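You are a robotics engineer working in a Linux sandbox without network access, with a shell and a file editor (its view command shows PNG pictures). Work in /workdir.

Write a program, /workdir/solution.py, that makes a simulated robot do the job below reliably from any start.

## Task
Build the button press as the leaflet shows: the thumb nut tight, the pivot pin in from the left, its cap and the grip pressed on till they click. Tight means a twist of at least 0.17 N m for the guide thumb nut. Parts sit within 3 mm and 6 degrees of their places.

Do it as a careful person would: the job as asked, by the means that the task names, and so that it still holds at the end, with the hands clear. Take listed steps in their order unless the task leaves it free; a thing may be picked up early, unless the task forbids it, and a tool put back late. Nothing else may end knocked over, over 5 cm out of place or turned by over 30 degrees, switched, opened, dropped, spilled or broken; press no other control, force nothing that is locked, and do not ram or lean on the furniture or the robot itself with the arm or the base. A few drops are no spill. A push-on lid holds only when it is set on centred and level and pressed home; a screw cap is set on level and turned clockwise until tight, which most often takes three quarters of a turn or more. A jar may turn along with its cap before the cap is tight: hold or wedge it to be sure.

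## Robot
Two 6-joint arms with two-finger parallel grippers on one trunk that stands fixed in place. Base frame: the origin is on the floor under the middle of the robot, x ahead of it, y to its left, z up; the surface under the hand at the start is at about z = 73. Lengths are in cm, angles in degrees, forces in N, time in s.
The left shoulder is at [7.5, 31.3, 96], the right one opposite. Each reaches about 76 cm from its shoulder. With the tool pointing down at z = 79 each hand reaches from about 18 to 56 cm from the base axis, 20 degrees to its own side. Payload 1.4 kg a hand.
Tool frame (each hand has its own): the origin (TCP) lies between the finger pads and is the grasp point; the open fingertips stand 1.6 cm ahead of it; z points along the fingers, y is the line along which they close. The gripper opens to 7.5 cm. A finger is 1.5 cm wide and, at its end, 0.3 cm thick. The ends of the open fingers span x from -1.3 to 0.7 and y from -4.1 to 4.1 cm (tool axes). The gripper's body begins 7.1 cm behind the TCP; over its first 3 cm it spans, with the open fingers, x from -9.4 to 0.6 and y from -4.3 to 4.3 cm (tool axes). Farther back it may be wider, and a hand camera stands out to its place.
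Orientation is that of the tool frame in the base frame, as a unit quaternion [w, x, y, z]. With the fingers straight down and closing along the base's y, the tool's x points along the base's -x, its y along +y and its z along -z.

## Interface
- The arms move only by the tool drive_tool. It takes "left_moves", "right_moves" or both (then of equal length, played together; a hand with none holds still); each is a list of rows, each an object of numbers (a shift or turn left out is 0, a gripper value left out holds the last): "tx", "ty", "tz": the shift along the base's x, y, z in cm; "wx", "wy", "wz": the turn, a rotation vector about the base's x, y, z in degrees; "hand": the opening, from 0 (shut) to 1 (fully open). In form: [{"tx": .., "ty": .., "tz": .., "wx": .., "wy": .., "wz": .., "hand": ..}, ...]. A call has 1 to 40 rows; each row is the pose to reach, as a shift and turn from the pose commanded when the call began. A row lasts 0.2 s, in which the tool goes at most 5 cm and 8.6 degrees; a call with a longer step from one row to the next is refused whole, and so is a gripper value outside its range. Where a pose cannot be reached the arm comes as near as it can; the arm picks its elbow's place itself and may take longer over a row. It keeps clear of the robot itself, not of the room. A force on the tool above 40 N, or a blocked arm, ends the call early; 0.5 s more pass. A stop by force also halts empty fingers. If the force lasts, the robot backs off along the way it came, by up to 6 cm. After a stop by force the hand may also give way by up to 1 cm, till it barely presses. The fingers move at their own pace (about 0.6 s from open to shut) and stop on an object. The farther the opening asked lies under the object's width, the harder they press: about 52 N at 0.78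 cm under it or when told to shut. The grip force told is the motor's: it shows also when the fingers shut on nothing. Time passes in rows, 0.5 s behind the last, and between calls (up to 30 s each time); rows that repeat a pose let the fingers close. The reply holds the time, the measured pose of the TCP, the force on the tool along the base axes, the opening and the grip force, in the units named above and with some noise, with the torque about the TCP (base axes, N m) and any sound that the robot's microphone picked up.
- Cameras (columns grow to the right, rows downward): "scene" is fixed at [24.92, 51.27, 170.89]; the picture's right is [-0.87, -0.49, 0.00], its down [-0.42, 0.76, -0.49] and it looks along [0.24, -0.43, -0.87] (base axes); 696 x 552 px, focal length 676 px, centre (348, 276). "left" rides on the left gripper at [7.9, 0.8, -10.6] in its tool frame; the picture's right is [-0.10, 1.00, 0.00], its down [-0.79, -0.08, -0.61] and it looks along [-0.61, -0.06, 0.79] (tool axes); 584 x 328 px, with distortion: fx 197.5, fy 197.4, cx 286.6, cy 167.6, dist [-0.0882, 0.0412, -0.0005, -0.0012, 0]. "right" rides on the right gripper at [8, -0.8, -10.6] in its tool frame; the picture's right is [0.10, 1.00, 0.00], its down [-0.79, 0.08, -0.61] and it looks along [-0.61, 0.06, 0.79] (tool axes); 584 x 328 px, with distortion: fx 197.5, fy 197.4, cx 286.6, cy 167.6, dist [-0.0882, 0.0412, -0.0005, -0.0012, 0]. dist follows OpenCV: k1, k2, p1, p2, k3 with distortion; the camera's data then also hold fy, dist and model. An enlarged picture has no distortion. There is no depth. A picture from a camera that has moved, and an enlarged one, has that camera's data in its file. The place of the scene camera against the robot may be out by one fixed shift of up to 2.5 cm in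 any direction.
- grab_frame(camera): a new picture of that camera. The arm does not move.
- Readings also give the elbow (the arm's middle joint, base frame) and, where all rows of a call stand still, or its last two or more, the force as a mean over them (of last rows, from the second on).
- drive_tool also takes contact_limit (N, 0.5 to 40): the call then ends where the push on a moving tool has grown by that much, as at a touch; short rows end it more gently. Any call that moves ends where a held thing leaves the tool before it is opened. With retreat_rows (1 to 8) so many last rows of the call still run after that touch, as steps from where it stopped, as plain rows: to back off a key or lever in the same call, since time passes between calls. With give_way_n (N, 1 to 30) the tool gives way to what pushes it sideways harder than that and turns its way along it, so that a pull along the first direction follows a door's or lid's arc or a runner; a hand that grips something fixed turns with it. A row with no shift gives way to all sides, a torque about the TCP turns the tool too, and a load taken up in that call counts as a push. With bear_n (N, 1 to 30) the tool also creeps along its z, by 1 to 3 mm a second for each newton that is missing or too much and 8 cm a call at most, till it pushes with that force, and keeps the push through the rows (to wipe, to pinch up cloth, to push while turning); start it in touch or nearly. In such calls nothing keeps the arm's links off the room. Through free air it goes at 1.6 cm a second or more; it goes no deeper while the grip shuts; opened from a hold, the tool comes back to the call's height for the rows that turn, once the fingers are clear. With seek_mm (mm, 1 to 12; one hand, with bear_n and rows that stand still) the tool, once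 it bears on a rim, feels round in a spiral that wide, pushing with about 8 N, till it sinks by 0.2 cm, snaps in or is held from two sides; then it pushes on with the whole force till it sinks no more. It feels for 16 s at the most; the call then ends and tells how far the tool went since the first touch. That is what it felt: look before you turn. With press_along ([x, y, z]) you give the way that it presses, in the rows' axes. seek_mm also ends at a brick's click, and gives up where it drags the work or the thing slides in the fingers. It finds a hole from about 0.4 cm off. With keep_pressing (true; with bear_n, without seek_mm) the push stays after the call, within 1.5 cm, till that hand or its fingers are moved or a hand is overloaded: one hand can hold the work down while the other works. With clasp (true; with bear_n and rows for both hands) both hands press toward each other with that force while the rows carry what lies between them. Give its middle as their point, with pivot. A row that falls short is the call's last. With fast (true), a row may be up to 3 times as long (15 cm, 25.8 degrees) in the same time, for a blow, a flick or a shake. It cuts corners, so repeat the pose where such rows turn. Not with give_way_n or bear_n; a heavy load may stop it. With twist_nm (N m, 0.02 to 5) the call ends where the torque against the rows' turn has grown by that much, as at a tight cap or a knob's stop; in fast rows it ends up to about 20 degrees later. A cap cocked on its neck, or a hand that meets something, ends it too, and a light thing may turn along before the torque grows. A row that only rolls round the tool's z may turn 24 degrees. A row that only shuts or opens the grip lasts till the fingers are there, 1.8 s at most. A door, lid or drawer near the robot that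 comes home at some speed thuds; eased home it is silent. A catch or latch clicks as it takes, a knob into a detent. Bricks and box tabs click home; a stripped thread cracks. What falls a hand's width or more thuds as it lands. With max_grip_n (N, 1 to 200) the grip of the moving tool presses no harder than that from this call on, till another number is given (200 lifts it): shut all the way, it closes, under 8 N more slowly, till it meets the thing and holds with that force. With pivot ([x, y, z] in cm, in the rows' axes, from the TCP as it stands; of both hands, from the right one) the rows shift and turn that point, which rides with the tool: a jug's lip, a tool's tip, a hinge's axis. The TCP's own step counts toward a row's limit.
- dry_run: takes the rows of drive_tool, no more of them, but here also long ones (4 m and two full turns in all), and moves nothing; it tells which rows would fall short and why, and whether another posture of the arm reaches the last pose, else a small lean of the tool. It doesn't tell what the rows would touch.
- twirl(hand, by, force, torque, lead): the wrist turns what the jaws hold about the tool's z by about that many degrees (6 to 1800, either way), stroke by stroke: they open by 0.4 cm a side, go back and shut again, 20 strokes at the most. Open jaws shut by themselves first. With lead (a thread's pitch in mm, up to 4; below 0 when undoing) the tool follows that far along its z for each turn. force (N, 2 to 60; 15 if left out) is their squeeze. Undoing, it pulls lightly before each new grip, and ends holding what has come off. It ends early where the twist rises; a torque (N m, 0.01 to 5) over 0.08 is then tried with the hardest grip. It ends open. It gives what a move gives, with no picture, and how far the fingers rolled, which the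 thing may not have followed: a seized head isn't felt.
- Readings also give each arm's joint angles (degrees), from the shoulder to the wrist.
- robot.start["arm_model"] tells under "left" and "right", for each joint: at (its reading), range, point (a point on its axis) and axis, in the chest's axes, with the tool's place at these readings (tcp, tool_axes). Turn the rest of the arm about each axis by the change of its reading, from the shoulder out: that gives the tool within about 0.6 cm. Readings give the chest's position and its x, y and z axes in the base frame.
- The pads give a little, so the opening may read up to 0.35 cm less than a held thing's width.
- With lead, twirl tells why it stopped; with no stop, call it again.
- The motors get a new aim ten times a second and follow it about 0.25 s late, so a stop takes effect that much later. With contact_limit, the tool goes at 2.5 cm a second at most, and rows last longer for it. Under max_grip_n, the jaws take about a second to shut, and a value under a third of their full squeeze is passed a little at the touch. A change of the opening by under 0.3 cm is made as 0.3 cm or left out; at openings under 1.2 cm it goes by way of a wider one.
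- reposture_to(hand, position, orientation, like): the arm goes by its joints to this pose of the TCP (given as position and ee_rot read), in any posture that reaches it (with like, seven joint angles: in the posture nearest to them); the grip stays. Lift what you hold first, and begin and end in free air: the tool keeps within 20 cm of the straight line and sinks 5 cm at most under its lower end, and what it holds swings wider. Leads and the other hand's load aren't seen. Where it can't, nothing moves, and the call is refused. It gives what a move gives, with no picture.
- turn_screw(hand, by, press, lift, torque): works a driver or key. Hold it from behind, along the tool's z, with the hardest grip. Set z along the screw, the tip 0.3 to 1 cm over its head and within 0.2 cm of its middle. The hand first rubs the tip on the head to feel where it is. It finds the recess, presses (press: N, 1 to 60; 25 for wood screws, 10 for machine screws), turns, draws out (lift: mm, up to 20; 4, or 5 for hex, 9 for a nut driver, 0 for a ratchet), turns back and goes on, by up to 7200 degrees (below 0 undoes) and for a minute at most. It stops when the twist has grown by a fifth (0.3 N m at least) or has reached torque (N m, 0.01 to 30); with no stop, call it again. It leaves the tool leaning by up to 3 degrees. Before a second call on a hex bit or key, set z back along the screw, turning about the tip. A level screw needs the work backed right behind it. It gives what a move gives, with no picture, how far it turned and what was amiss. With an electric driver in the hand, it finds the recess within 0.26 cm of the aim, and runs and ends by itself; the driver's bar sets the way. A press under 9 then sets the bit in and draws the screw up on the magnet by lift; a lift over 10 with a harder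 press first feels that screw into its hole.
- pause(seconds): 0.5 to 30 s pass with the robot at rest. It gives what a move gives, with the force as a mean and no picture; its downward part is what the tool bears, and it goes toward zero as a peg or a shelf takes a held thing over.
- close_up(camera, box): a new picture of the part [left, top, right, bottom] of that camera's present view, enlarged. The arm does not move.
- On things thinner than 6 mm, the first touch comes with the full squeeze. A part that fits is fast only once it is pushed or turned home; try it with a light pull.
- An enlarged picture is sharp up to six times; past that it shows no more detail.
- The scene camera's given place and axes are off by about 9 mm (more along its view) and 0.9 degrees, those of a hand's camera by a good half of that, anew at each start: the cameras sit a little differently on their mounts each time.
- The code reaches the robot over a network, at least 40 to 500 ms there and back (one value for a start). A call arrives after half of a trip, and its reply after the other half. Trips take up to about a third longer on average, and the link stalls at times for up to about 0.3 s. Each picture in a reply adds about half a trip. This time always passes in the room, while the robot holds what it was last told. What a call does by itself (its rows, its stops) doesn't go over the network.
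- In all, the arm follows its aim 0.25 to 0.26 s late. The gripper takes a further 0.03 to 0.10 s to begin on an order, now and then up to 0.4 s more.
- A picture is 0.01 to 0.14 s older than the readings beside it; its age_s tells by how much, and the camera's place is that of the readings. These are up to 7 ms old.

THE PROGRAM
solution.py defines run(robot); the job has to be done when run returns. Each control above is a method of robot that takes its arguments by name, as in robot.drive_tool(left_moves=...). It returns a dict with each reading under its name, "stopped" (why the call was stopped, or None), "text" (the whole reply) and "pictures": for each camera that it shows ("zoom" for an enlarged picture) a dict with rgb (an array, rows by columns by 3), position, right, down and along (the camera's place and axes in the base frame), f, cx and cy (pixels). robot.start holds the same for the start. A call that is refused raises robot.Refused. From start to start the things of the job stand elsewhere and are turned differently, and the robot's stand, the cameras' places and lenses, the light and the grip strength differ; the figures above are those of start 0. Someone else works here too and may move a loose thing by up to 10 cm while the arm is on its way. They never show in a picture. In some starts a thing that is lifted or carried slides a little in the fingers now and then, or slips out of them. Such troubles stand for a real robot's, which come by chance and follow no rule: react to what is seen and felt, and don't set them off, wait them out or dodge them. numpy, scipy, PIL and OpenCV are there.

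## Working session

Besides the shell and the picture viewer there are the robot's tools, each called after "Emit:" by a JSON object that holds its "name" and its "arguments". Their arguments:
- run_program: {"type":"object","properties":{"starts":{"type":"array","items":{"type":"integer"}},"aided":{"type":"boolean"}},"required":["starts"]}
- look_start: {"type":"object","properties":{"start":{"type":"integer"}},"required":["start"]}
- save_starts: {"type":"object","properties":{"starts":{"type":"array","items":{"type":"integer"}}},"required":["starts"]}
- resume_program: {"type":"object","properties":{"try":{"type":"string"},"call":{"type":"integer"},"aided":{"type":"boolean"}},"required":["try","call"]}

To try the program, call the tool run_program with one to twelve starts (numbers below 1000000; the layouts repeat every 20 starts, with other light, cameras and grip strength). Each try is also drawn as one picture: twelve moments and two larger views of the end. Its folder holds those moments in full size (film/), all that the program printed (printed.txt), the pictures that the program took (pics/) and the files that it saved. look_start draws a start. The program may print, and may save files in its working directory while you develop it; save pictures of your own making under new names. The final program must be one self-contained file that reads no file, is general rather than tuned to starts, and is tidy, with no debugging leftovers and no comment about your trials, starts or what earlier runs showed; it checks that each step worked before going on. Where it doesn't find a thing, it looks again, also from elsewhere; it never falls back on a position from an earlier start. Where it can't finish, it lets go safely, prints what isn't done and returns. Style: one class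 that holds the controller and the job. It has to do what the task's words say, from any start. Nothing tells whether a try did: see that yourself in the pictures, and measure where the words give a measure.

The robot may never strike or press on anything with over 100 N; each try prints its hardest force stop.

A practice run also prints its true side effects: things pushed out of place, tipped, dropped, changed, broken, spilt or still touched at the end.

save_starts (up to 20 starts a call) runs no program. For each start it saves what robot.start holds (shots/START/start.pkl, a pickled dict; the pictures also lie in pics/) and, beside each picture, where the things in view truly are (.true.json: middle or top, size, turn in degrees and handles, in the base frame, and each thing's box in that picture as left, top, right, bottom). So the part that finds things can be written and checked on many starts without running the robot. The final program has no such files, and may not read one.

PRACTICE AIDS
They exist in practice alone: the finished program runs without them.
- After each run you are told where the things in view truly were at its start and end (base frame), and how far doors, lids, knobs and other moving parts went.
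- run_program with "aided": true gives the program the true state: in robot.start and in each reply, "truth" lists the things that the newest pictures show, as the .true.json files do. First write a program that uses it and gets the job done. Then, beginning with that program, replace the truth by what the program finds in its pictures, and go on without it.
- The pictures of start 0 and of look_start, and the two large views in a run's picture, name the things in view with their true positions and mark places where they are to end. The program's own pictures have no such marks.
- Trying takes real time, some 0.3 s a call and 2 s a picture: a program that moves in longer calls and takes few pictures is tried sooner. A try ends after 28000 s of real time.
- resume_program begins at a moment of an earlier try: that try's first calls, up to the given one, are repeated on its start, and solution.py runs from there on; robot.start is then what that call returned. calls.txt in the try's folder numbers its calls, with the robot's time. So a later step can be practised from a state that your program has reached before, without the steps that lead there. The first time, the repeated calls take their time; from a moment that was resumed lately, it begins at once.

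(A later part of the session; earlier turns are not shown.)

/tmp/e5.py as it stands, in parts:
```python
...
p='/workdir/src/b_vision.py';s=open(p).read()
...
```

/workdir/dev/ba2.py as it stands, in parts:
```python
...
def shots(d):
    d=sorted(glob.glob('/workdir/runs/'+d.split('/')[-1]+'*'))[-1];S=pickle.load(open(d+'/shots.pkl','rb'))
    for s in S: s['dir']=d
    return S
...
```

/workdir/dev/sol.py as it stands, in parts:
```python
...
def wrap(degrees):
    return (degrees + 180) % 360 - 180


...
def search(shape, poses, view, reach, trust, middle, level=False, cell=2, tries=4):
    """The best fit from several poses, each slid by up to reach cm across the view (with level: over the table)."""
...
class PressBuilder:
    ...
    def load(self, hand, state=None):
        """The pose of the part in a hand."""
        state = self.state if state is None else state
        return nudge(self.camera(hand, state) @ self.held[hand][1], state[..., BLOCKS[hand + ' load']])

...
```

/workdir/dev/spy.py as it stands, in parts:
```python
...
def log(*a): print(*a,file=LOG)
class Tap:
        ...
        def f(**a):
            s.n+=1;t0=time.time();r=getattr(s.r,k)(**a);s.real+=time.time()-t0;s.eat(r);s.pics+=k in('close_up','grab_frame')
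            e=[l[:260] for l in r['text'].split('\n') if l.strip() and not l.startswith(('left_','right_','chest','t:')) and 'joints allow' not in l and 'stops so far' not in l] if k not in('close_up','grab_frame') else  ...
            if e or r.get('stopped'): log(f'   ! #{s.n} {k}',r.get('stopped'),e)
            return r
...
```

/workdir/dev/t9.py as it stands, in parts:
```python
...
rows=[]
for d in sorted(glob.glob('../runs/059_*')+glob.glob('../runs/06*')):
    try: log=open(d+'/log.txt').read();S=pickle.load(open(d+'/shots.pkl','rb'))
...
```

Emit:
{"name": "run_program", "arguments": {"starts": [271,272,273,274,275,276,277,278,281,288,279,280], "aided": true}}

```text
start 271: the program ran to its end; ended at 1752 s after 1005 calls; force stops 0; side effects: none; picture: runs/068_start271/film.png
truly, at the start (base frame, cm): press frame middle [65.4, -14.0, 85.1], turned -92.0 degrees; lower die middle [55.7, 18.9, 76.4], turned -104.0 degrees; guide bush middle [38.1, 18.3, 74.8], turned -114.0 degrees; return spring middle [42.3, -9.7, 74.2], turned -27.0 degrees; press ram middle [62.5, 28.8, 78.0], turned -42.0 degrees; press lever middle [32.5, -24.1, 74.0], turned -6.0 degrees; pivot pin middle [57.1, 24.2, 77.0], turned -104.0 degrees; edge guide middle [53.4, 7.2, 74.1], turned -171.0 degrees; pivot cap middle [37.0, -14.0, 73.8], turned 0.0 degrees; lever grip middle [59.0, -41.0, 74.4], turned 118.0 degrees; guide thumb nut middle [48.3, -20.8, 73.9], turned -177.0 degrees; torn waist middle [39.0, -76.0, 74.7], turned -90.0 degrees; pink coat button middle [61.2, 58.2, 74.2], turned 146.0 degrees
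truly, at the end (base frame, cm): press frame middle [49.2, -9.8, 85.1], turned -81.0 degrees; lower die middle [44.8, -8.7, 78.9], turned -147.0 degrees; guide bush middle [44.8, -8.8, 89.5], turned -156.0 degrees; return spring middle [44.8, -8.7, 92.5], turned 17.0 degrees; press ram middle [44.8, -8.8, 89.7], turned -82.0 degrees; press lever middle [42.8, -9.1, 95.7], turned -80.0 degrees; pivot pin middle [50.2, -7.7, 95.7], turned -171.0 degrees; edge guide middle [45.7, -15.0, 79.8], turned -81.0 degrees; pivot cap middle [50.7, -10.6, 95.7], turned -171.0 degrees; lever grip middle [33.9, -10.5, 95.6], turned -83.0 degrees; guide thumb nut middle [45.8, -15.3, 80.2], turned -156.0 degrees
The press is built.

start 272: the program ran to its end; ended at 1794 s after 1002 calls; force stops 0; side effects: none; picture: runs/068_start272/film.png
truly, at the start (base frame, cm): press frame middle [54.0, -9.7, 85.1], turned -91.0 degrees; lower die middle [47.6, 16.0, 76.4], turned -117.0 degrees; guide bush middle [38.1, 2.4, 74.8], turned 161.0 degrees; return spring middle [53.1, 6.9, 74.2], turned -116.0 degrees; press ram middle [59.6, 26.8, 78.0], turned 88.0 degrees; press lever middle [41.1, -35.8, 74.0], turned -2.0 degrees; pivot pin middle [50.1, 20.9, 77.0], turned -117.0 degrees; edge guide middle [59.1, -28.4, 74.1], turned 142.0 degrees; pivot cap middle [42.8, -23.5, 73.8], turned -103.0 degrees; lever grip middle [51.7, -53.9, 74.4], turned -112.0 degrees; guide thumb nut middle [58.4, -36.2, 73.9], turned -70.0 degrees; torn waist middle [39.0, -81.0, 74.7], turned -90.0 degrees; die block middle [50.1, 20.9, 74.6], turned -117.0 degrees; pink coat button middle [61.2, 53.2, 74.2], turned 146.0 degrees
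truly, at the end (base frame, cm): press frame middle [46.1, -9.3, 85.1], turned -84.0 degrees; lower die middle [41.7, -8.0, 78.9], turned -143.0 degrees; guide bush middle [41.6, -8.0, 89.5], turned -32.0 degrees; return spring middle [41.5, -7.9, 92.5], turned -128.0 degrees; press ram middle [41.6, -8.0, 89.7], turned 54.0 degrees; press lever middle [39.6, -8.2, 95.7], turned -84.0 degrees; pivot pin middle [47.2, -7.3, 95.7], turned -174.0 degrees; edge guide middle [42.3, -14.3, 79.8], turned -83.0 degrees; pivot cap middle [47.5, -10.2, 95.7], turned -174.0 degrees; lever grip middle [30.7, -9.2, 95.6], turned -84.0 degrees; guide thumb nut middle [42.3, -14.6, 80.2], turned -74.0 degrees
Trying again, as the guide slipped out of the right hand
Trying again, as the nut is beside its place
The press is built.

start 273: the program ran to its end; ended at 1798 s after 1094 calls; force stops 0; side effects: none; picture: runs/068_start273/film.png
truly, at the start (base frame, cm): press frame middle [66.9, -31.0, 85.1], turned -81.0 degrees; lower die middle [51.6, 8.4, 76.4], turned -67.0 degrees; guide bush middle [36.2, 33.5, 74.8], turned -135.0 degrees; return spring middle [37.9, 28.0, 74.2], turned -30.0 degrees; press ram middle [44.1, 28.5, 78.0], turned 171.0 degrees; press lever middle [38.0, -26.7, 74.0], turned -1.0 degrees; pivot pin middle [49.5, 13.5, 77.0], turned -67.0 degrees; edge guide middle [38.3, -5.3, 74.1], turned -66.0 degrees; pivot cap middle [43.6, -33.0, 73.8], turned 122.0 degrees; lever grip middle [44.2, -42.3, 74.4], turned 168.0 degrees; guide thumb nut middle [29.7, -38.6, 73.9], turned 57.0 degrees; pink coat button middle [56.2, 53.2, 74.2], turned 146.0 degrees; blue coat button middle [56.3, 57.5, 74.2], turned -82.0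 degrees; black coat button middle [60.5, 53.1, 74.2], turned 12.0 degrees; die block middle [49.5, 13.5, 74.6], turned -67.0 degrees; teal coat button middle [60.3, 57.4, 74.2], turned -28.0 degrees
truly, at the end (base frame, cm): press frame middle [48.3, -11.2, 85.1], turned -86.0 degrees; lower die middle [43.9, -9.8, 78.9], turned -83.0 degrees; guide bush middle [43.9, -9.8, 89.5], turned 180.0 degrees; return spring middle [43.8, -9.8, 92.5], turned -74.0 degrees; press ram middle [43.9, -9.8, 89.7], turned 126.0 degrees; press lever middle [41.9, -10.0, 95.7], turned -86.0 degrees; pivot pin middle [49.5, -9.3, 95.7], turned 4.0 degrees; edge guide middle [44.5, -16.0, 79.8], turned -86.0 degrees; pivot cap middle [49.7, -12.2, 95.7], turned -176.0 degrees; lever grip middle [33.0, -10.6, 95.6], turned -87.0 degrees; guide thumb nut middle [44.4, -16.4, 80.2], turned 99.0 degrees
The press is built.

start 274: the program ran to its end; ended at 2052 s after 1096 calls; force stops 0; side effects: none; picture: runs/068_start274/film.png
truly, at the start (base frame, cm): press frame middle [39.9, -15.8, 85.1], turned 90.0 degrees; lower die middle [56.9, 1.6, 76.4], turned -69.0 degrees; guide bush middle [30.8, 3.9, 74.8], turned 50.0 degrees; return spring middle [58.7, -20.1, 74.2], turned -87.0 degrees; press ram middle [46.0, 15.4, 78.0], turned 76.0 degrees; press lever middle [32.2, -38.7, 74.0], turned -23.0 degrees; pivot pin middle [54.9, 6.8, 77.0], turned -69.0 degrees; edge guide middle [42.8, -52.5, 74.1], turned 37.0 degrees; pivot cap middle [44.7, -32.0, 73.8], turned 20.0 degrees; lever grip middle [58.6, -60.3, 74.4], turned 104.0 degrees; guide thumb nut middle [61.8, -33.5, 73.9], turned 48.0 degrees; die block middle [54.9, 6.8,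 74.6], turned -69.0 degrees
truly, at the end (base frame, cm): press frame middle [45.1, -14.8, 85.1], turned -81.0 degrees; lower die middle [40.6, -13.7, 78.9], turned 52.0 degrees; guide bush middle [40.6, -13.8, 89.5], turned 15.0 degrees; return spring middle [40.5, -13.8, 92.5], turned -92.0 degrees; press ram middle [40.5, -13.8, 89.7], turned 52.0 degrees; press lever middle [38.6, -14.1, 95.7], turned -81.0 degrees; pivot pin middle [46.1, -12.8, 95.7], turned 9.0 degrees; edge guide middle [41.5, -20.0, 79.8], turned -81.0 degrees; pivot cap middle [46.5, -15.7, 95.7], turned 9.0 degrees; lever grip middle [29.8, -15.6, 95.6], turned -84.0 degrees; guide thumb nut middle [41.7, -20.3, 80.2], turned 115.0 degrees
Trying again, as the lever slipped out of the right hand
The press is built.

start 275: the program ran to its end; ended at 1679 s after 893 calls; force stops 0; side effects: none; picture: runs/068_start275/film.png
truly, at the start (base frame, cm): press frame middle [52.6, -16.3, 85.1], turned -79.0 degrees; lower die middle [45.0, 1.7, 76.4], turned -114.0 degrees; guide bush middle [45.9, 20.4, 74.8], turned -98.0 degrees; return spring middle [60.1, 26.6, 74.2], turned 177.0 degrees; press ram middle [58.4, 13.9, 78.0], turned -147.0 degrees; press lever middle [34.6, -44.0, 74.0], turned 17.0 degrees; pivot pin middle [47.3, 6.7, 77.0], turned -114.0 degrees; edge guide middle [44.2, -37.2, 74.1], turned 140.0 degrees; pivot cap middle [66.5, -33.7, 73.8], turned 165.0 degrees; lever grip middle [58.5, -42.4, 74.4], turned 90.0 degrees; guide thumb nut middle [53.4, -33.8, 73.9], turned 26.0 degrees; die block middle [47.3, 6.7, 74.6], turned -114.0 degrees; pink coat button middle [61.2, 43.2, 74.2], turned 146.0 degrees; blue coat button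 middle [61.3, 47.5, 74.2], turned -82.0 degrees; black coat button middle [65.5, 43.1, 74.2], turned 12.0 degrees; teal coat button middle [65.3, 47.4, 74.2], turned -28.0 degrees
truly, at the end (base frame, cm): press frame middle [47.8, -14.7, 85.1], turned -84.0 degrees; lower die middle [43.5, -13.3, 78.9], turned 12.0 degrees; guide bush middle [43.4, -13.3, 89.5], turned -124.0 degrees; return spring middle [43.4, -13.2, 92.5], turned 124.0 degrees; press ram middle [43.4, -13.3, 89.7], turned -177.0 degrees; press lever middle [41.5, -13.6, 95.7], turned -85.0 degrees; pivot pin middle [49.0, -12.7, 95.7], turned 6.0 degrees; edge guide middle [44.0, -19.7, 79.8], turned -84.0 degrees; pivot cap middle [49.2, -15.7, 95.7], turned 5.0 degrees; lever grip middle [32.5, -14.5, 95.6], turned -117.0 degrees; guide thumb nut middle [44.1, -19.9, 80.2], turned 55.0 degrees
The press is built.

start 276: the program ran to its end; ended at 1751 s after 976 calls; force stops 0; side effects: none; picture: runs/068_start276/film.png
truly, at the start (base frame, cm): press frame middle [55.1, -12.9, 85.1], turned -2.0 degrees; lower die middle [51.3, 4.0, 76.4], turned -94.0 degrees; guide bush middle [50.9, 24.2, 74.8], turned 82.0 degrees; return spring middle [36.5, 13.7, 74.2], turned -118.0 degrees; press ram middle [38.2, 28.6, 78.0], turned -142.0 degrees; press lever middle [34.6, -31.0, 74.0], turned -6.0 degrees; pivot pin middle [51.8, 9.5, 77.0], turned -94.0 degrees; edge guide middle [27.6, -13.2, 74.1], turned 139.0 degrees; pivot cap middle [37.8, -13.0, 73.8], turned 56.0 degrees; lever grip middle [30.7, -46.8, 74.4], turned 118.0 degrees; guide thumb nut middle [47.7, -42.8, 73.9], turned 169.0 degrees; die block middle [51.8, 9.5, 74.6], turned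 -94.0 degrees; torn waist middle [29.0, -81.0, 74.7], turned -90.0 degrees; new waist middle [40.0, -81.0, 74.7], turned -90.0 degrees; leaflet middle [71.0, 21.1, 86.3], turned -86.0 degrees
truly, at the end (base frame, cm): press frame middle [47.0, -12.5, 85.1], turned -89.0 degrees; lower die middle [42.7, -10.8, 78.9], turned 26.0 degrees; guide bush middle [42.7, -10.8, 89.5], turned 56.0 degrees; return spring middle [42.6, -10.7, 92.5], turned -160.0 degrees; press ram middle [42.7, -10.8, 89.7], turned -171.0 degrees; press lever middle [40.8, -10.9, 95.7], turned -89.0 degrees; pivot pin middle [48.3, -10.6, 95.7], turned 1.0 degrees; edge guide middle [42.8, -17.1, 79.8], turned -89.0 degrees; pivot cap middle [48.4, -13.5, 95.7], turned -179.0 degrees; lever grip middle [31.8, -11.0, 95.6], turned -90.0 degrees; guide thumb nut middle [42.9, -17.4, 80.2], turned -153.0 degrees
Trying again, as the grip slipped out of the right hand
The press is built.

start 277: the program ran to its end; ended at 1716 s after 958 calls; force stops 0; side effects: none; picture: runs/068_start277/film.png
truly, at the start (base frame, cm): press frame middle [46.9, -14.5, 85.1], turned 179.0 degrees; lower die middle [50.1, 7.4, 76.4], turned -98.0 degrees; guide bush middle [29.4, -17.5, 74.8], turned -23.0 degrees; return spring middle [58.7, -0.2, 74.2], turned -152.0 degrees; press ram middle [43.1, 24.6, 78.0], turned 123.0 degrees; press lever middle [30.1, -39.1, 74.0], turned -28.0 degrees; pivot pin middle [50.9, 12.9, 77.0], turned -98.0 degrees; edge guide middle [42.3, -54.4, 74.1], turned -64.0 degrees; pivot cap middle [32.9, -23.1, 73.8], turned 143.0 degrees; lever grip middle [53.5, -41.7, 74.4], turned 109.0 degrees; guide thumb nut middle [45.8, -47.0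, 73.9], turned -127.0 degrees; die block middle [50.9, 12.9, 74.6], turned -98.0 degrees
truly, at the end (base frame, cm): press frame middle [47.0, -10.7, 85.1], turned -87.0 degrees; lower die middle [42.6, -9.3, 78.9], turned 16.0 degrees; guide bush middle [42.6, -9.2, 89.5], turned -71.0 degrees; return spring middle [42.5, -9.2, 92.5], turned -178.0 degrees; press ram middle [42.5, -9.2, 89.7], turned 86.0 degrees; press lever middle [40.6, -9.3, 95.7], turned -86.0 degrees; pivot pin middle [48.2, -8.8, 95.7], turned 4.0 degrees; edge guide middle [43.0, -15.5, 79.8], turned -87.0 degrees; pivot cap middle [48.4, -11.7, 95.7], turned 3.0 degrees; lever grip middle [31.7, -9.9, 95.6], turned -87.0 degrees; guide thumb nut middle [43.0, -15.8, 80.2], turned 151.0 degrees
The press is built.

start 278: the program ran to its end; ended at 1745 s after 918 calls; force stops 0; side effects: none; picture: runs/068_start278/film.png
truly, at the start (base frame, cm): press frame middle [53.6, -2.4, 85.1], turned -102.0 degrees; lower die middle [49.3, 17.4, 76.4], turned -82.0 degrees; guide bush middle [36.8, 33.0, 74.8], turned 23.0 degrees; return spring middle [46.7, 36.9, 74.2], turned -70.0 degrees; press ram middle [51.6, 29.2, 78.0], turned -165.0 degrees; press lever middle [39.0, -27.8, 74.0], turned 2.0 degrees; pivot pin middle [48.6, 22.8, 77.0], turned -82.0 degrees; edge guide middle [60.3, -23.8, 74.1], turned -103.0 degrees; pivot cap middle [44.7, -29.8, 73.8], turned 30.0 degrees; lever grip middle [51.6, -43.5, 74.4], turned 59.0 degrees; guide thumb nut middle [32.1, -35.0, 73.9], turned -27.0 degrees; die block middle [48.6, 22.8, 74.6], turned -82.0 degrees; torn waist middle [39.0, -76.0, 74.7], turned -90.0 degrees
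truly, at the end (base frame, cm): press frame middle [47.0, -6.2, 85.1], turned -85.0 degrees; lower die middle [42.6, -4.8, 78.9], turned -102.0 degrees; guide bush middle [42.5, -4.8, 89.5], turned 9.0 degrees; return spring middle [42.4, -4.8, 92.5], turned -88.0 degrees; press ram middle [42.5, -4.8, 89.7], turned 155.0 degrees; press lever middle [40.6, -5.0, 95.7], turned -84.0 degrees; pivot pin middle [48.1, -4.2, 95.7], turned 5.0 degrees; edge guide middle [43.1, -11.1, 79.8], turned -85.0 degrees; pivot cap middle [48.4, -7.2, 95.7], turned 5.0 degrees; lever grip middle [31.6, -5.9, 95.6], turned -85.0 degrees; guide thumb nut middle [43.2, -11.4, 80.2], turned -102.0 degrees
The press is built.

start 281: the program ran to its end; ended at 1910 s after 935 calls; force stops 0; side effects: none; picture: runs/068_start281/film.png
truly, at the start (base frame, cm): press frame middle [51.7, -5.7, 85.1], turned -13.0 degrees; lower die middle [53.2, 13.9, 76.4], turned -87.0 degrees; guide bush middle [45.1, 13.9, 74.8], turned -98.0 degrees; press ram middle [41.1, 29.5, 78.0], turned -163.0 degrees; press lever middle [35.7, -30.1, 74.0], turned 11.0 degrees; pivot pin middle [53.0, 19.4, 77.0], turned -87.0 degrees; edge guide middle [73.7, -26.5, 74.1], turned -77.0 degrees; pivot cap middle [52.7, -29.3, 73.8], turned 89.0 degrees; lever grip middle [46.2, -32.4, 74.4], turned 27.0 degrees; guide thumb nut middle [61.5, -23.9, 73.9], turned -149.0 degrees; pink coat button middle [61.2, 53.2, 74.2], turned 146.0 degrees; blue coat button middle [61.3, 57.5, 74.2], turned -82.0 degrees
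truly, at the end (base frame, cm): press frame middle [47.2, -7.4, 85.1], turned -82.0 degrees; lower die middle [42.7, -6.2, 78.9], turned 47.0 degrees; guide bush middle [42.7, -6.2, 89.5], turned -115.0 degrees; return spring middle [42.6, -6.1, 92.5], turned 108.0 degrees; press ram middle [42.6, -6.2, 89.7], turned 151.0 degrees; press lever middle [40.7, -6.5, 95.7], turned -82.0 degrees; pivot pin middle [48.2, -5.4, 95.7], turned 8.0 degrees; edge guide middle [43.5, -12.5, 79.8], turned -82.0 degrees; pivot cap middle [48.6, -8.3, 95.7], turned 8.0 degrees; lever grip middle [31.8, -7.7, 95.6], turned -83.0 degrees; guide thumb nut middle [43.6, -12.7, 80.2], turned -94.0 degrees
The press is built.

start 288: the program ran to its end; ended at 2185 s after 1174 calls; force stops 0; side effects: none; picture: runs/068_start288/film.png
truly, at the start (base frame, cm): press frame middle [53.9, 0.5, 85.1], turned -90.0 degrees; lower die middle [53.8, 25.8, 76.4], turned -57.0 degrees; guide bush middle [68.0, 18.2, 74.8], turned 65.0 degrees; return spring middle [33.0, 36.1, 74.2], turned -37.0 degrees; press ram middle [43.0, 35.0, 78.0], turned 120.0 degrees; press lever middle [34.7, -15.4, 74.0], turned 28.0 degrees; pivot pin middle [50.9, 30.4, 77.0], turned -57.0 degrees; edge guide middle [55.4, -22.5, 74.1], turned -77.0 degrees; pivot cap middle [61.3, -16.2, 73.8], turned 31.0 degrees; lever grip middle [42.0, -30.2, 74.4], turned 123.0 degrees; guide thumb nut middle [45.2, -18.1, 73.9], turned -73.0 degrees; die block middle [50.9, 30.4, 74.6], turned -57.0 degrees
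truly, at the end (base frame, cm): press frame middle [45.5, -9.2, 85.1], turned -89.0 degrees; lower die middle [41.2, -7.5, 78.9], turned -102.0 degrees; guide bush middle [41.2, -7.5, 89.5], turned 26.0 degrees; return spring middle [41.1, -7.5, 92.5], turned -87.0 degrees; press ram middle [41.1, -7.4, 89.7], turned 65.0 degrees; press lever middle [39.2, -7.5, 95.7], turned -89.0 degrees; pivot pin middle [46.8, -7.3, 95.7], turned 1.0 degrees; edge guide middle [41.2, -13.8, 79.8], turned -89.0 degrees; pivot cap middle [46.8, -10.3, 95.7], turned 1.0 degrees; lever grip middle [30.2, -7.7, 95.6], turned -90.0 degrees; guide thumb nut middle [41.3, -14.1, 80.2], turned -58.0 degrees
Trying again, as the left camera does not see the frame
Trying again, as the guide slipped out of the right hand
Trying again, as the lever does not sit well
The press is built.

start 279: the program ran to its end; ended at 2044 s after 919 calls; force stops 0; side effects: none; picture: runs/068_start279/film.png
truly, at the start (base frame, cm): press frame middle [41.7, -12.4, 85.1], turned 168.0 degrees; lower die middle [61.4, 9.6, 76.4], turned -81.0 degrees; guide bush middle [39.7, 4.0, 74.8], turned -93.0 degrees; return spring middle [34.8, 3.8, 74.2], turned 170.0 degrees; press ram middle [40.5, 27.2, 78.0], turned -113.0 degrees; press lever middle [41.2, -38.8, 74.0], turned 21.0 degrees; pivot pin middle [60.5, 15.0, 77.0], turned -81.0 degrees; edge guide middle [69.0, -23.4, 74.1], turned -55.0 degrees; pivot cap middle [51.3, -32.2, 73.8], turned -121.0 degrees; lever grip middle [53.2, -45.6, 74.4], turned 103.0 degrees; guide thumb nut middle [59.7, -33.7, 73.9], turned 80.0 degrees; pink coat button middle [61.2, 48.2, 74.2], turned 146.0 degrees; blue coat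 button middle [61.3, 52.5, 74.2], turned -82.0 degrees
truly, at the end (base frame, cm): press frame middle [49.2, -6.5, 85.1], turned -90.0 degrees; lower die middle [45.0, -4.8, 78.9], turned 24.0 degrees; guide bush middle [44.9, -4.7, 89.5], turned 130.0 degrees; return spring middle [44.9, -4.7, 92.5], turned 120.0 degrees; press ram middle [44.9, -4.8, 89.7], turned -143.0 degrees; press lever middle [43.0, -4.8, 95.7], turned -90.0 degrees; pivot pin middle [50.5, -4.6, 95.7], turned 1.0 degrees; edge guide middle [44.9, -11.1, 79.8], turned -90.0 degrees; pivot cap middle [50.5, -7.6, 95.7], turned -179.0 degrees; lever grip middle [34.0, -4.9, 95.6], turned -90.0 degrees; guide thumb nut middle [45.0, -11.4, 80.2], turned 129.0 degrees
The press is built.

start 280: the program ran to its end; ended at 2951 s after 1856 calls; force stops 1, the hardest at 40 N; side effects: none; picture: runs/068_start280/film.png
truly, at the start (base frame, cm): press frame middle [53.7, 4.1, 85.1], turned -170.0 degrees; lower die middle [50.7, 23.6, 76.4], turned -101.0 degrees; guide bush middle [65.9, 26.4, 74.8], turned -135.0 degrees; return spring middle [32.4, 13.0, 74.2], turned -112.0 degrees; press ram middle [35.1, 36.2, 78.0], turned 2.0 degrees; press lever middle [40.7, -22.8, 74.0], turned -1.0 degrees; pivot pin middle [51.8, 29.0, 77.0], turned -101.0 degrees; edge guide middle [58.5, -18.9, 74.1], turned -127.0 degrees; pivot cap middle [46.7, -23.6, 73.8], turned -147.0 degrees; lever grip middle [43.1, -39.2, 74.4], turned 68.0 degrees; guide thumb nut middle [49.5, -29.1, 73.9], turned 0.0 degrees; torn waist middle [39.0, -71.0, 74.7], turned -90.0 degrees; die block middle [51.8, 29.0, 74.6], turned -101.0 degrees; new waist middle [50.0, -71.0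, 74.7], turned -90.0 degrees
truly, at the end (base frame, cm): press frame middle [49.7, -8.0, 85.1], turned -89.0 degrees; lower die middle [18.8, -3.6, 5.8], turned 38.0 degrees; guide bush middle [45.3, -6.3, 89.5], turned -164.0 degrees; return spring middle [45.2, -6.3, 92.5], turned -162.0 degrees; press ram middle [45.3, -6.3, 89.7], turned -75.0 degrees; press lever middle [43.2, -6.3, 95.7], turned -89.0 degrees; pivot pin middle [50.9, -6.1, 95.7], turned 180.0 degrees; edge guide middle [45.4, -12.6, 79.8], turned -89.0 degrees; pivot cap middle [50.8, -9.1, 95.7], turned 180.0 degrees; lever grip middle [34.2, -6.4, 95.6], turned 91.0 degrees; guide thumb nut middle [45.5, -12.9, 80.2], turned -93.0 degrees
Trying again, as the grip slipped out of the right hand
Trying again, as the die is not at its place
Trying again, as the die is nowhere to be seen
Trying again, as the die is not at its place
Trying again, as the die is nowhere to be seen
Trying again, as the die is nowhere to be seen
Stopped, as the die is nowhere to be seen
Not done: die
```

```bash
cd /workdir; grep -v "loose\b\|settle in\|CHECKPOINT\|frame ok\| held " runs/068_start280/log.txt | awk '/DONE cap/{f=1} f' | cut -c1-230 | head -90
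```

```text
[#826 t=1542 real=2269 cpu=255] DONE cap (array([ 2.82,  5.5 , 22.7 ]), 90, -178.0)
[#832 t=1555 real=2285 cpu=259] survey 4 pics; sought [] errors {'grip': 2.2} frame [ 47.95  -9.37 -88.75] ([49.1, -8.1], -87.0, 0)
[#832 t=1555 real=2285 cpu=259] STEP grip
[#832 t=1555 real=2286 cpu=259] plan grip right 75 w 2.18 skew 0 cost 0.0 None
[#841 t=1571 real=2295 cpu=260] take right grip True gap 2.08 [-14.  37. 106.  29.   6.  34.]
[#843 t=1583 real=2318 cpu=269] forget ['grip'] None
[#843 t=1583 real=2318 cpu=269] TROUBLE grip the grip slipped out of the right hand
[#843 t=1583 real=2318 cpu=269] recover [Lost('the grip slipped out of the right hand')] None
[#851 t=1596 real=2333 cpu=274] survey 6 pics; sought ['grip'] errors {'grip': 2.3} frame [ 47.96  -9.37 -88.75] ([49.1, -8.1], -87.0, 0)
[#851 t=1596 real=2333 cpu=274] STEP grip
[#851 t=1596 real=2333 cpu=274] plan grip right 35 w 2.18 skew 0 cost 0.3 None
[#862 t=1613 real=2344 cpu=275] take right grip True gap 2.11 [-16.  29. 143. -39.  20.  17.]
   v377 right focus lever None 0.00 [0. 0. 0. 0. 0. 0.]
   v380 left focus lever True 0.71 [ 0.01 -0.    0.01 -0.06  0.05 -1.08]
   v383 right focus lever None 0.00 [ 0.01 -0.    0.01 -0.07  0.05 -1.07]
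   v386 left focus lever True 0.76 [ 0.02 -0.    0.02 -0.17  0.1  -1.23]
   v389 right focus lever None 0.00 [ 0.02 -0.    0.02 -0.18  0.09 -1.23]
   v392 left focus lever True 0.72 [ 0.02 -0.    0.02 -0.21  0.11 -1.25]
   #899 put_grip [-0.02  0.02  4.35] -> [-0.13 -0.58  3.72 -2.47  0.59 -0.46] lag [-0.7 -0.6 -0.9 -0.8] [0.3 0.4 0.4 0.5]
   v395 right focus lever None 0.00 [ 0.02 -0.    0.02 -0.21  0.11 -1.25]
   v398 left focus lever True 0.70 [ 0.01 -0.    0.01 -0.24  0.06 -1.68]
   v401 right focus lever None 0.00 [ 0.01 -0.    0.01 -0.24  0.06 -1.68]
   v404 left focus lever True 0.75 [ 0.01 -0.    0.02 -0.28  0.06 -1.86]
   v407 right focus lever None 0.00 [ 0.01 -0.    0.02 -0.28  0.06 -1.86]
   v410 left focus lever True 0.77 [ 0.02 -0.    0.02 -0.3   0.08 -1.98]
   #929 put_grip [0.01 0.01 4.36] -> [ 0.29 -0.01  3.   -0.14 -0.61  0.16] lag [-0.6 -0.7 -0.8 -0.6] [0.6 0.2 0.4 0.4]
   v413 right focus lever None 0.00 [ 0.02 -0.    0.02 -0.29  0.07 -1.98]
   v416 left focus lever True 0.90 [ 0.02 -0.    0.03 -0.39  0.11 -1.95]
   #936 lower [0.35 0.06 3.2 ] -> [ 0.42  0.41  1.89  1.12 -0.76  0.24] lag [-0.6 -0.7 -0.8 -0.6] [0.6 0.2 0.4 0.4]
   #937 lower [0.42 0.41 1.89] -> [ 0.53  0.38  0.8   0.47 -0.52  0.21] lag [-0.6 -0.7 -0.8 -0.6] [0.6 0.2 0.4 0.4]
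   #938 lower [0.53 0.38 0.8 ] -> [ 0.45  0.33 -0.17  0.25 -0.14  0.18] lag [-0.6 -0.7 -0.8 -0.6] [0.6 0.2 0.4 0.4]
[#938 t=1692 real=2473 cpu=291] lower ['right'] True
   v419 right focus lever None 0.00 [ 0.02 -0.    0.03 -0.39  0.11 -1.95]
   v422 left focus lever True 0.70 [ 0.04  0.    0.05 -0.51  0.17 -0.04]
[#947 t=1699 real=2489 cpu=292] leave ['right'] None
   v424 left focus grip True 0.89 [ 0.14 -0.07  0.23 -0.66  0.57 -0.17]
[#951 t=1708 real=2496 cpu=294] see_seated ['grip'] True
   press True l at [ -0.26 -13.85  23.46] q [ -79.   27.  103.   33.   58. -110.] maxlead [5.4 0.3 1.1 5.1 6.3 0.4] r at [11.4  -5.02  5.15] q [ 13.  28. 119.  20.   5. -27.] maxlead [0.  5.2 3.  2.3 4.4 1. ]
   press True l at [ -0.16 -13.94  23.49] q [ -79.   27.  104.   32.   58. -110.] maxlead [6.6 1.  1.2 5.6 7.8 0.8] r at [11.36 -5.05  5.1 ] q [ 13.  28. 119.  20.   5. -27.] maxlead [0.2 6.6 4.6 2.6 5.8 1.3]
   ! #967 drive_tool stopped in row 8 (right hand): the force on the tool passed its limit at 40 N (the readings are from after the stop); the commanded pose is now the measured one ['heard: snap', 'stopped in row 8 (right hand): 
   press False l at [ -0.77 -13.15  23.47] q [ -78.   27.  103.   33.   58. -110.] maxlead [6.6 0.1 0.8 7.2 8.2 1.5] r at [10.47 -4.79  5.19] q [ 13.  28. 119.  18.   6. -28.] maxlead [0.3 6.8 3.9 4.1 7.5 2. ]
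[#969 t=1754 real=2600 cpu=299] press ['left', 'right'] None
   ! #970 drive_tool None ['heard: thud']
[#973 t=1760 real=2609 cpu=299] snap_grip [] True
   v427 right frame FAILED 0.64 [0. 0. 0. 0. 0. 0.]
   v429 right focus grip True 0.78 [ 0.08 -0.02  0.3  -0.75  0.9  -0.17]
[#980 t=1780 real=2628 cpu=303] see_seated ['grip'] True
   v431 right focus grip True 0.66 [ 0.11  0.05  0.32 -1.83  0.   -0.17]
[#983 t=1786 real=2633 cpu=305] see_seated ['grip'] True
   v434 right focus grip True 0.70 [-0.03  0.07  0.29 -0.53 -0.15 -0.17]
[#996 t=1805 real=2651 cpu=308] see_seated ['grip'] True
   v436 right focus grip True 0.87 [ 0.03  0.08  0.2  -0.86  0.11 -0.17]
[#999 t=1809 real=2656 cpu=309] see_seated ['grip'] True
[#999 t=1809 real=2656 cpu=309] centre_lever [] None
[#999 t=1809 real=2656 cpu=309] DONE grip (array([ -0.12, -11.22,  22.6 ]), 90, 91.0)
[#1003 t=1816 real=2665 cpu=312] survey 3 pics; sought [] errors {} frame [ 48.63  -9.21 -90.58] ([49.7, -8.0], -89.0, 0)
[#1003 t=1816 real=2665 cpu=312] STEP die
   v441 right focus die False 0.13 [ 0.01 -0.04  0.01  0.05  0.15  0.  ]
   v443 left focus die False 0.11 [ 0.01 -0.04  0.01  0.05  0.15  0.  ]
   v445 left focus die False 0.28 [ 0.01 -0.04  0.01  0.05  0.15  0.  ]
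   v447 left focus die False 0.13 [ 0.01 -0.04  0.01  0.05  0.15  0.  ]
[#1016 t=1848 real=2694 cpu=317] forget ['die'] None
[#1016 t=1848 real=2694 cpu=317] see_seated TROUBLE the die is not at its place
[#1016 t=1848 real=2694 cpu=317] TROUBLE die the die is not at its place
[#1016 t=1848 real=2694 cpu=317] recover [Lost('the die is not at its place')] None
   v452 left focus die False 0.14 [0. 0. 0. 0. 0. 0.]
   v454 left focus die False 0.21 [0. 0. 0. 0. 0. 0.]
   v456 left focus die False 0.09 [0. 0. 0. 0. 0. 0.]
   v458 left focus die False 0.22 [0. 0. 0. 0. 0. 0.]
[#1032 t=1878 real=2725 cpu=325] forget ['die'] None
[#1032 t=1878 real=2725 cpu=325] see_seated TROUBLE the die is not at its place
[#1204 t=2115 real=3028 cpu=451] recover [Trouble('the die is nowhere to be seen')] None
   v622 left focus die False 0.14 [0. 0. 0. 0. 0. 0.]
   v624 right focus die False 0.19 [0. 0. 0. 0. 0. 0.]
   v626 right focus die True 0.58 [ 0.01  0.01 -0.44 -0.06  0.   -0.  ]
[#1218 t=2149 real=3059 cpu=458] see_seated ['die'] True
[#1219 t=2156 real=3062 cpu=458] survey 9 pics; sought ['die'] errors {} frame [ 48.61  -9.22 -90.59] ([49.7, -8.0], -89.0, 0)
[#1219 t=2156 real=3062 cpu=458] STEP die
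   v628 right focus die False 0.10 [ 0.01  0.01 -0.44 -0.06  0.   -0.  ]
   v630 right focus die False 0.34 [ 0.01  0.01 -0.44 -0.06  0.   -0.  ]
   v632 left focus die False 0.12 [ 0.01  0.01 -0.44 -0.06  0.   -0.  ]
   v634 right focus die False 0.52 [ 0.01  0.01 -0.44 -0.06  0.   -0.  ]
[#1233 t=2192 real=3090 cpu=464] forget ['die'] None
[#1233 t=2192 real=3090 cpu=464] see_seated TROUBLE the die is not at its place
[#1233 t=2192 real=3090 cpu=464] TROUBLE die the die is not at its place
[#1233 t=2192 real=3090 cpu=464] recover [Lost('the die is not at its place')] None
   v639 right focus die False 0.17 [0. 0. 0. 0. 0. 0.]
   v641 right focus die False 0.25 [0. 0. 0. 0. 0. 0.]
   v643 right focus die False 0.19 [0. 0. 0. 0. 0. 0.]
   v645 right focus die False 0.20 [0. 0. 0. 0. 0. 0.]
```

```bash
cd /workdir/dev; python - <<'E'
import pickle,numpy as np
S=pickle.load(open('../runs/068_start280/shots.pkl','rb'))
last=None
for s in S:
    t=s['truth'].get('lower die');f=s['truth'].get('press frame')
    k=t and (tuple(t['centre']),t.get('tilt'),tuple(f['centre']),f['tilt'])
    if k!=last and s['n']>250: print(s['n'],s['call'],s['name'],s['by'],k)
    last=k
E
```

```text
427 978 right look_at_frame ((18.8, -3.6, 5.8), 90, (49.7, -8.0, 85.1), 0)
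```

```bash
cd /workdir/dev; cat > t11.py <<'E'
import numpy as np,glob,re,pickle
from sol import *
np.set_printoptions(precision=1,suppress=True,linewidth=170)
rows=[]
for d in sorted(glob.glob('../runs/05[259]_*')+glob.glob('../runs/06*')):
    try: log=open(d+'/log.txt').read();S=pickle.load(open(d+'/shots.pkl','rb'))
    except Exception: continue
    m=re.search(r"((?:   (?:press|!) .*\n)+)\[#(\d+) [^\]]*\] press \[(.*)\] None\n((?:   .*\n)*).*snap_grip \[\] True",log)
    if not m: continue
    n=int(m.group(2));a=[s for s in S if s['call']<n][-1];b=[s for s in S if s['call']>n]
    if not b: continue
    A,B=a['truth'],b[-1]['truth'];B0=b[min(2,len(b)-1)]['truth']
    P=re.findall(r'press (\w+) l at \[([^\]]*)\].*r at \[([^\]]*)\]',m.group(1));pusher=m.group(3)[2 if 0 else 1]
    pts=np.array([[np.array(x.split(),float) for x in p[1:]] for p in P]);hi=int(pusher=='l')
    fa,fb=A['press frame'],B0['press frame']
    dy=wrap(B0['lower die']['yaw']-A['lower die']['yaw']-fb['yaw']+fa['yaw'])
    rows.append((len(P),d[8:],pusher,'STOP' if 'stopped' in m.group(1) else '','thud' if 'thud' in m.group(1)+m.group(4) else '','helper',pts[0,hi],pts[-1,hi]-pts[0,hi],'frame',round(np.hypot(*np.subtract(fb['centre'],fa['centre'])[:2]),1),fb['yaw']-fa['yaw'],'die',dy,B0['lower die']['centre'][2],B0['lower die']['tilt']))
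for r in sorted(rows,key=lambda r:r[0]):
    if r[0]>2 or r[3] or abs(r[12])>6 or r[13]!=78.9: print(*r)
import collections
print(collections.Counter((r[0],r[2]) for r in rows))
E
python t11.py; grep -n "def press" -A14 ../src/f_parts.py
```

```text
2 055_start164 l   helper [11.3 -4.8  5.3] [-0.2 -0.   0. ] frame 0.0 0.0 die 0.0 77.7 90
3 052_start110 r   helper [-6.7 -4.8  5.3] [-0.  0. -0.] frame 0.0 0.0 die 0.0 78.9 0
3 052_start159 l   helper [11.1 -5.2  5.2] [-0.2 -0.1 -0. ] frame 0.0 0.0 die 0.0 78.9 0
3 055_start160 l   helper [11.4 -5.1  5.2] [ 0.1  0.  -0.1] frame 0.0 0.0 die 0.0 78.9 0
3 055_start161 l   helper [11.  -5.5  5.3] [-0.1  0.   0. ] frame 0.1 0.0 die 0.0 78.9 0
3 055_start163 l   helper [10.8 -5.3  5.2] [-0.2  0.   0. ] frame 0.2 -1.0 die 0.0 78.9 0
3 055_start176 l   helper [11.5 -5.   5.2] [-0.4 -0.1  0. ] frame 0.1 -1.0 die 0.0 78.9 0
3 059_start160 l   helper [11.1 -4.8  5.3] [-0.1 -0.1 -0. ] frame 0.0 -1.0 die 1.0 78.9 0
3 059_start164 l   helper [11.2 -5.1  5.2] [ 0. -0.  0.] frame 0.0 0.0 die 0.0 78.9 0
3 059_start168 l   helper [11.2 -5.   5.2] [-0.1 -0.   0. ] frame 0.1 0.0 die 0.0 78.9 0
3 059_start182 l   helper [11.4 -5.2  5.2] [-0.  -0.1  0. ] frame 0.0 0.0 die 0.0 78.9 0
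3 059_start189 l   helper [11.  -5.3  5.2] [0.1 0.  0. ] frame 0.0 0.0 die 0.0 78.9 0
3 060_start198 l   helper [11.4 -5.   5.1] [-0.5 -0.1  0. ] frame 0.4 -1.0 die 0.0 78.9 0
3 060_start199 l   helper [11.4 -5.3  5.2] [-0.  -0.  -0.1] frame 0.0 0.0 die 0.0 78.9 0
3 060_start210 l   helper [11.5 -5.   5.1] [-0.7 -0.1  0. ] frame 0.4 -2.0 die 0.0 78.9 0
3 060_start212 l   helper [11.1 -5.2  5.2] [-0.3 -0.1 -0. ] frame 0.2 -1.0 die 0.0 78.9 0
3 062_start196 l   helper [11.5 -5.   5.2] [-0.1 -0.  -0. ] frame 0.1 0.0 die 0.0 78.9 0
3 062_start204 l   helper [11.2 -5.   5.2] [-0.1 -0.1 -0. ] frame 0.0 -1.0 die 1.0 78.9 0
3 062_start209 l   helper [11.3 -5.2  5.2] [-0.1  0.   0. ] frame 0.0 -1.0 die 1.0 78.9 0
3 062_start213 l   helper [11.1 -5.   5.2] [-0.2 -0.  -0. ] frame 0.2 -1.0 die 0.0 78.9 0
3 064_start230 l   helper [11.3 -4.8  5.2] [-0.6 -0.  -0. ] frame 0.4 -3.0 die 1.0 78.9 0
3 064_start231 l   helper [11.2 -5.2  5.2] [-0.3 -0.1 -0. ] frame 0.2 -1.0 die 0.0 78.9 0
3 067_start259 l   helper [11.4 -4.6  5.2] [-0.6 -0.2  0. ] frame 0.4 -2.0 die -1.0 78.9 0
3 067_start261 l   helper [11.7 -4.7  5.3] [-0.1 -0.  -0. ] frame 0.1 0.0 die -1.0 78.9 0
3 067_start262 l   helper [11.2 -5.1  5.2] [0.2 0.  0. ] frame 0.0 0.0 die 0.0 78.9 0
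3 067_start264 l   helper [11.3 -4.5  5.3] [-0.3 -0.   0. ] frame 0.3 -1.0 die -1.0 78.9 0
3 067_start266 l   helper [11.3 -5.2  5.2] [-0.6 -0.1  0. ] frame 0.6 -3.0 die -1.0 78.9 0
3 067_start267 l   helper [11.6 -5.1  5.2] [ 0.1 -0.1 -0. ] frame 0.0 0.0 die 0.0 78.9 0
3 067_start269 l   helper [11.1 -5.2  5.2] [-0.7 -0.1 -0. ] frame 0.4 -2.0 die 0.0 78.9 0
3 067_start270 l   helper [11.1 -5.3  5.1] [-0.2 -0.   0. ] frame 0.0 0.0 die 0.0 78.9 0
3 068_start271 l   helper [11.1 -5.2  5.2] [-0.1 -0.   0. ] frame 0.0 0.0 die 0.0 78.9 0
3 068_start274 l   helper [11.3 -5.   5.1] [-0.1 -0.   0. ] frame 0.0 0.0 die 0.0 78.9 0
3 068_start275 l   helper [11.4 -5.   5.2] [0.2 0.  0. ] frame 0.0 0.0 die 0.0 78.9 0
3 068_start280 l STOP thud helper [11.4 -5.   5.2] [-0.9  0.2  0. ] frame 0.6 -2.0 die -168.0 5.8 90
4 052_start142 l   helper [11.2 -4.9  5.2] [-0.7 -0.1  0. ] frame 0.5 -4.0 die 1.0 78.9 0
4 063_start216 l   helper [11.4 -5.2  5.2] [-0.7 -0.1 -0. ] frame 0.5 -3.0 die 0.0 78.9 0
4 063_start222 l   helper [11.1 -5.3  5.2] [-0.8 -0.   0. ] frame 0.9 -5.0 die 0.0 78.9 0
4 064_start228 l   helper [11.2 -5.   5.2] [-0.7 -0.1  0. ] frame 0.6 -3.0 die 0.0 78.9 0
4 064_start232 l   helper [11.  -5.3  5.2] [-0.2 -0.  -0. ] frame 0.2 -1.0 die 0.0 78.9 0
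4 067_start268 l   helper [10.9 -5.2  5.3] [-0.5 -0.   0. ] frame 0.5 -3.0 die 0.0 78.9 0
4 068_start276 l   helper [11. -5.  5.] [-0.8 -0.2  0. ] frame 0.4 -3.0 die 0.0 78.9 0
Counter({(2, 'l'): 32, (3, 'l'): 32, (1, 'l'): 25, (4, 'l'): 7, (3, 'r'): 1, (2, 'r'): 1})
583:    def press(self, hand, way, helper, counter, share, levels):
584-        """One hand pushes ever harder, and the other with a share of that the counter way, till it snaps."""
585-        starts = {arm: self.tool(arm) for arm in SIDE}
586-        most = self.strength(helper, self.joints(helper), counter)
587-        for level in levels:
588-            forces = level * np.array([.2, .45, .7, .9, 1, 1, 1, .75, .5, .25, 0, 0])
589-            holds = np.clip(share(np.maximum(forces, np.roll(forces, -1) * (forces > 0))), 0, most)
590-            self.drive({hand: self.pushing(hand, starts[hand], PINCH, np.outer(forces, way)),
591-                        helper: self.pushing(helper, starts[helper], PINCH, np.outer(holds, counter))})
592-            if self.snapped() or max(np.linalg.norm((self.tool(arm) - starts[arm])[:3, 3]) for arm in SIDE) > 2.5:
593-                break
594-
595-    def snapped(self):
596-        return 'snap' in self.heard or 'click' in self.heard
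```

```bash
cd /workdir; grep -n -B6 -A8 "snap_grip \[\] True" runs/055_start164/log.txt | cut -c1-260; grep -B8 "snap_grip \[\] True" runs/068_start280/log.txt | grep "^   !" | cut -c1-900; sed -n 962,974p runs/068_start280/calls.txt | cut -c1-200; for r in runs/06[3478]*; do grep -A1 "focus grip True" $r/log.txt | grep -B1 "see_seated" | head -1 | awk -v r=${r:5} '{gsub(/[\[\]]/," "); printf "%s:%s ", r, $9}'; done; grep -n "focus grip" runs/055_start164/log.txt | head -3
```

```text
1571-   press True l at [ -0.64 -13.51  23.08] q [ -82.   26.  109.   25.   60. -104.] maxlead [5.7 4.4 6.1 7.6 9.3 6.8] r at [11.11 -4.84  5.33] q [ 14.  26. 123.  17.   5. -25.] maxlead [0.  6.3 3.9 4.5 5.3 0.8]
1572-[#1577 t=2714 real=3460 cpu=584] press ['left', 'right'] None
1573-   ! #1578 drive_tool None ['hardest press of base, trunk or arm so far: 36 N']
1574-   ! #1579 drive_tool None ['hardest press of base, trunk or arm so far: 36 N']
1575-   ! #1580 drive_tool None ['hardest press of base, trunk or arm so far: 36 N']
1576-   ! #1581 drive_tool None ['hardest press of base, trunk or arm so far: 36 N']
1577:[#1581 t=2719 real=3470 cpu=584] snap_grip [] True
1578-   ! #1582 drive_tool None ['hardest press of base, trunk or arm so far: 36 N']
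1579-   ! #1583 drive_tool None ['hardest press of base, trunk or arm so far: 36 N']
1580-   ! #1584 drive_tool None ['hardest press of base, trunk or arm so far: 36 N']
1581-   v741 right frame ok 0.59 [-0.  0.  0. -0. -0.  0.]
1582-   v742 right focus grip True 0.76 [ 0.52  0.09 -0.   -0.49  2.11 -0.19]
1583-[#1586 t=2738 real=3481 cpu=586] see_seated ['grip'] True
1584-   ! #1587 drive_tool None ['hardest press of base, trunk or arm so far: 36 N']
1585-   v743 right frame ok 0.57 [-0.  0.  0. -0.  0.  0.]
   ! #967 drive_tool stopped in row 8 (right hand): the force on the tool passed its limit at 40 N (the readings are from after the stop); the commanded pose is now the measured one ['heard: snap', 'stopped in row 8 (right hand): the force on the tool passed its limit at 40 N (the readings are from after the stop); the commanded pose is now the measured one']
   ! #970 drive_tool None ['heard: thud']
962 1741.6 s drive_tool
963 1742.5 s drive_tool
964 1744.2 s drive_tool
965 1747.2 s drive_tool
966 1750.4 s drive_tool
967 1752.5 s drive_tool
968 1753.4 s reposture_to
969 1754.4 s reposture_to
970 1755.3 s drive_tool
971 1756.4 s drive_tool
972 1758.2 s drive_tool
973 1759.8 s drive_tool
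974 1769.3 s drive_tool
063_start208:0.19 063_start216:0.15 063_start217:0.16 063_start218:0.18 063_start219:0.12 063_start220:0.08 063_start221:0.26 063_start222:0.08 063_start223:0.09 063_start224:0.16 063_start225:0.02 063_start226:-0.1 064_start227:0.17 064_start228:0.11 064_start229:0.14 064_start230:0.13 064_start231:0.31 064_start232:0.15 064_start233:0.14 064_start234:0.2 064_start235:0.21 064_start236:0.09 064_start237:0.18 064_start238:0.09 067_start259:0.15 067_start260:0.15 067_start261:0.21 067_start262:0.14 067_start263:0.24 067_start264:0.08 067_start265:0.18 067_start266:0.13 067_start267:0.15 067_start268:0.22 067_start269:0.13 067_start270:0.1 068_start271:0.12 068_start272:0.09 068_start273:0.13 068_start274:0.08 068_start275:0.13 068_start276:0.1 068_start277:0.14 068_start278:0.05 068_start279:0.08 068_start280:0.23 068_start281:0.21 068_start288:0.29 1553:   v738 right focus grip True 0.71 [-0.1   0.11  0.1  -0.97 -0.81 -0.19]
1582:   v742 right focus grip True 0.76 [ 0.52  0.09 -0.   -0.49  2.11 -0.19]
1596:   v745 right focus grip True 0.62 [ 0.08  0.11  0.04 -0.16  0.19 -0.19]
```

```bash
cd /workdir; ls; ls runs | tail -20; wc -l src/*; diff -rq src /tmp/src_068 && echo same
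```

```text
build.py
dev
pics
res.sh
runs
shots
solution.py
src
start0
067_start263
067_start264
067_start265
067_start266
067_start267
067_start268
067_start269
067_start270
068_start271
068_start272
068_start273
068_start274
068_start275
068_start276
068_start277
068_start278
068_start279
068_start280
068_start281
068_start288
   253 src/a_space.py
   325 src/b_vision.py
   322 src/c_things.py
   693 src/d_core.py
   313 src/e_find.py
   596 src/f_parts.py
   154 src/g_haul.py
   398 src/h_job.py
  3054 total
same
```

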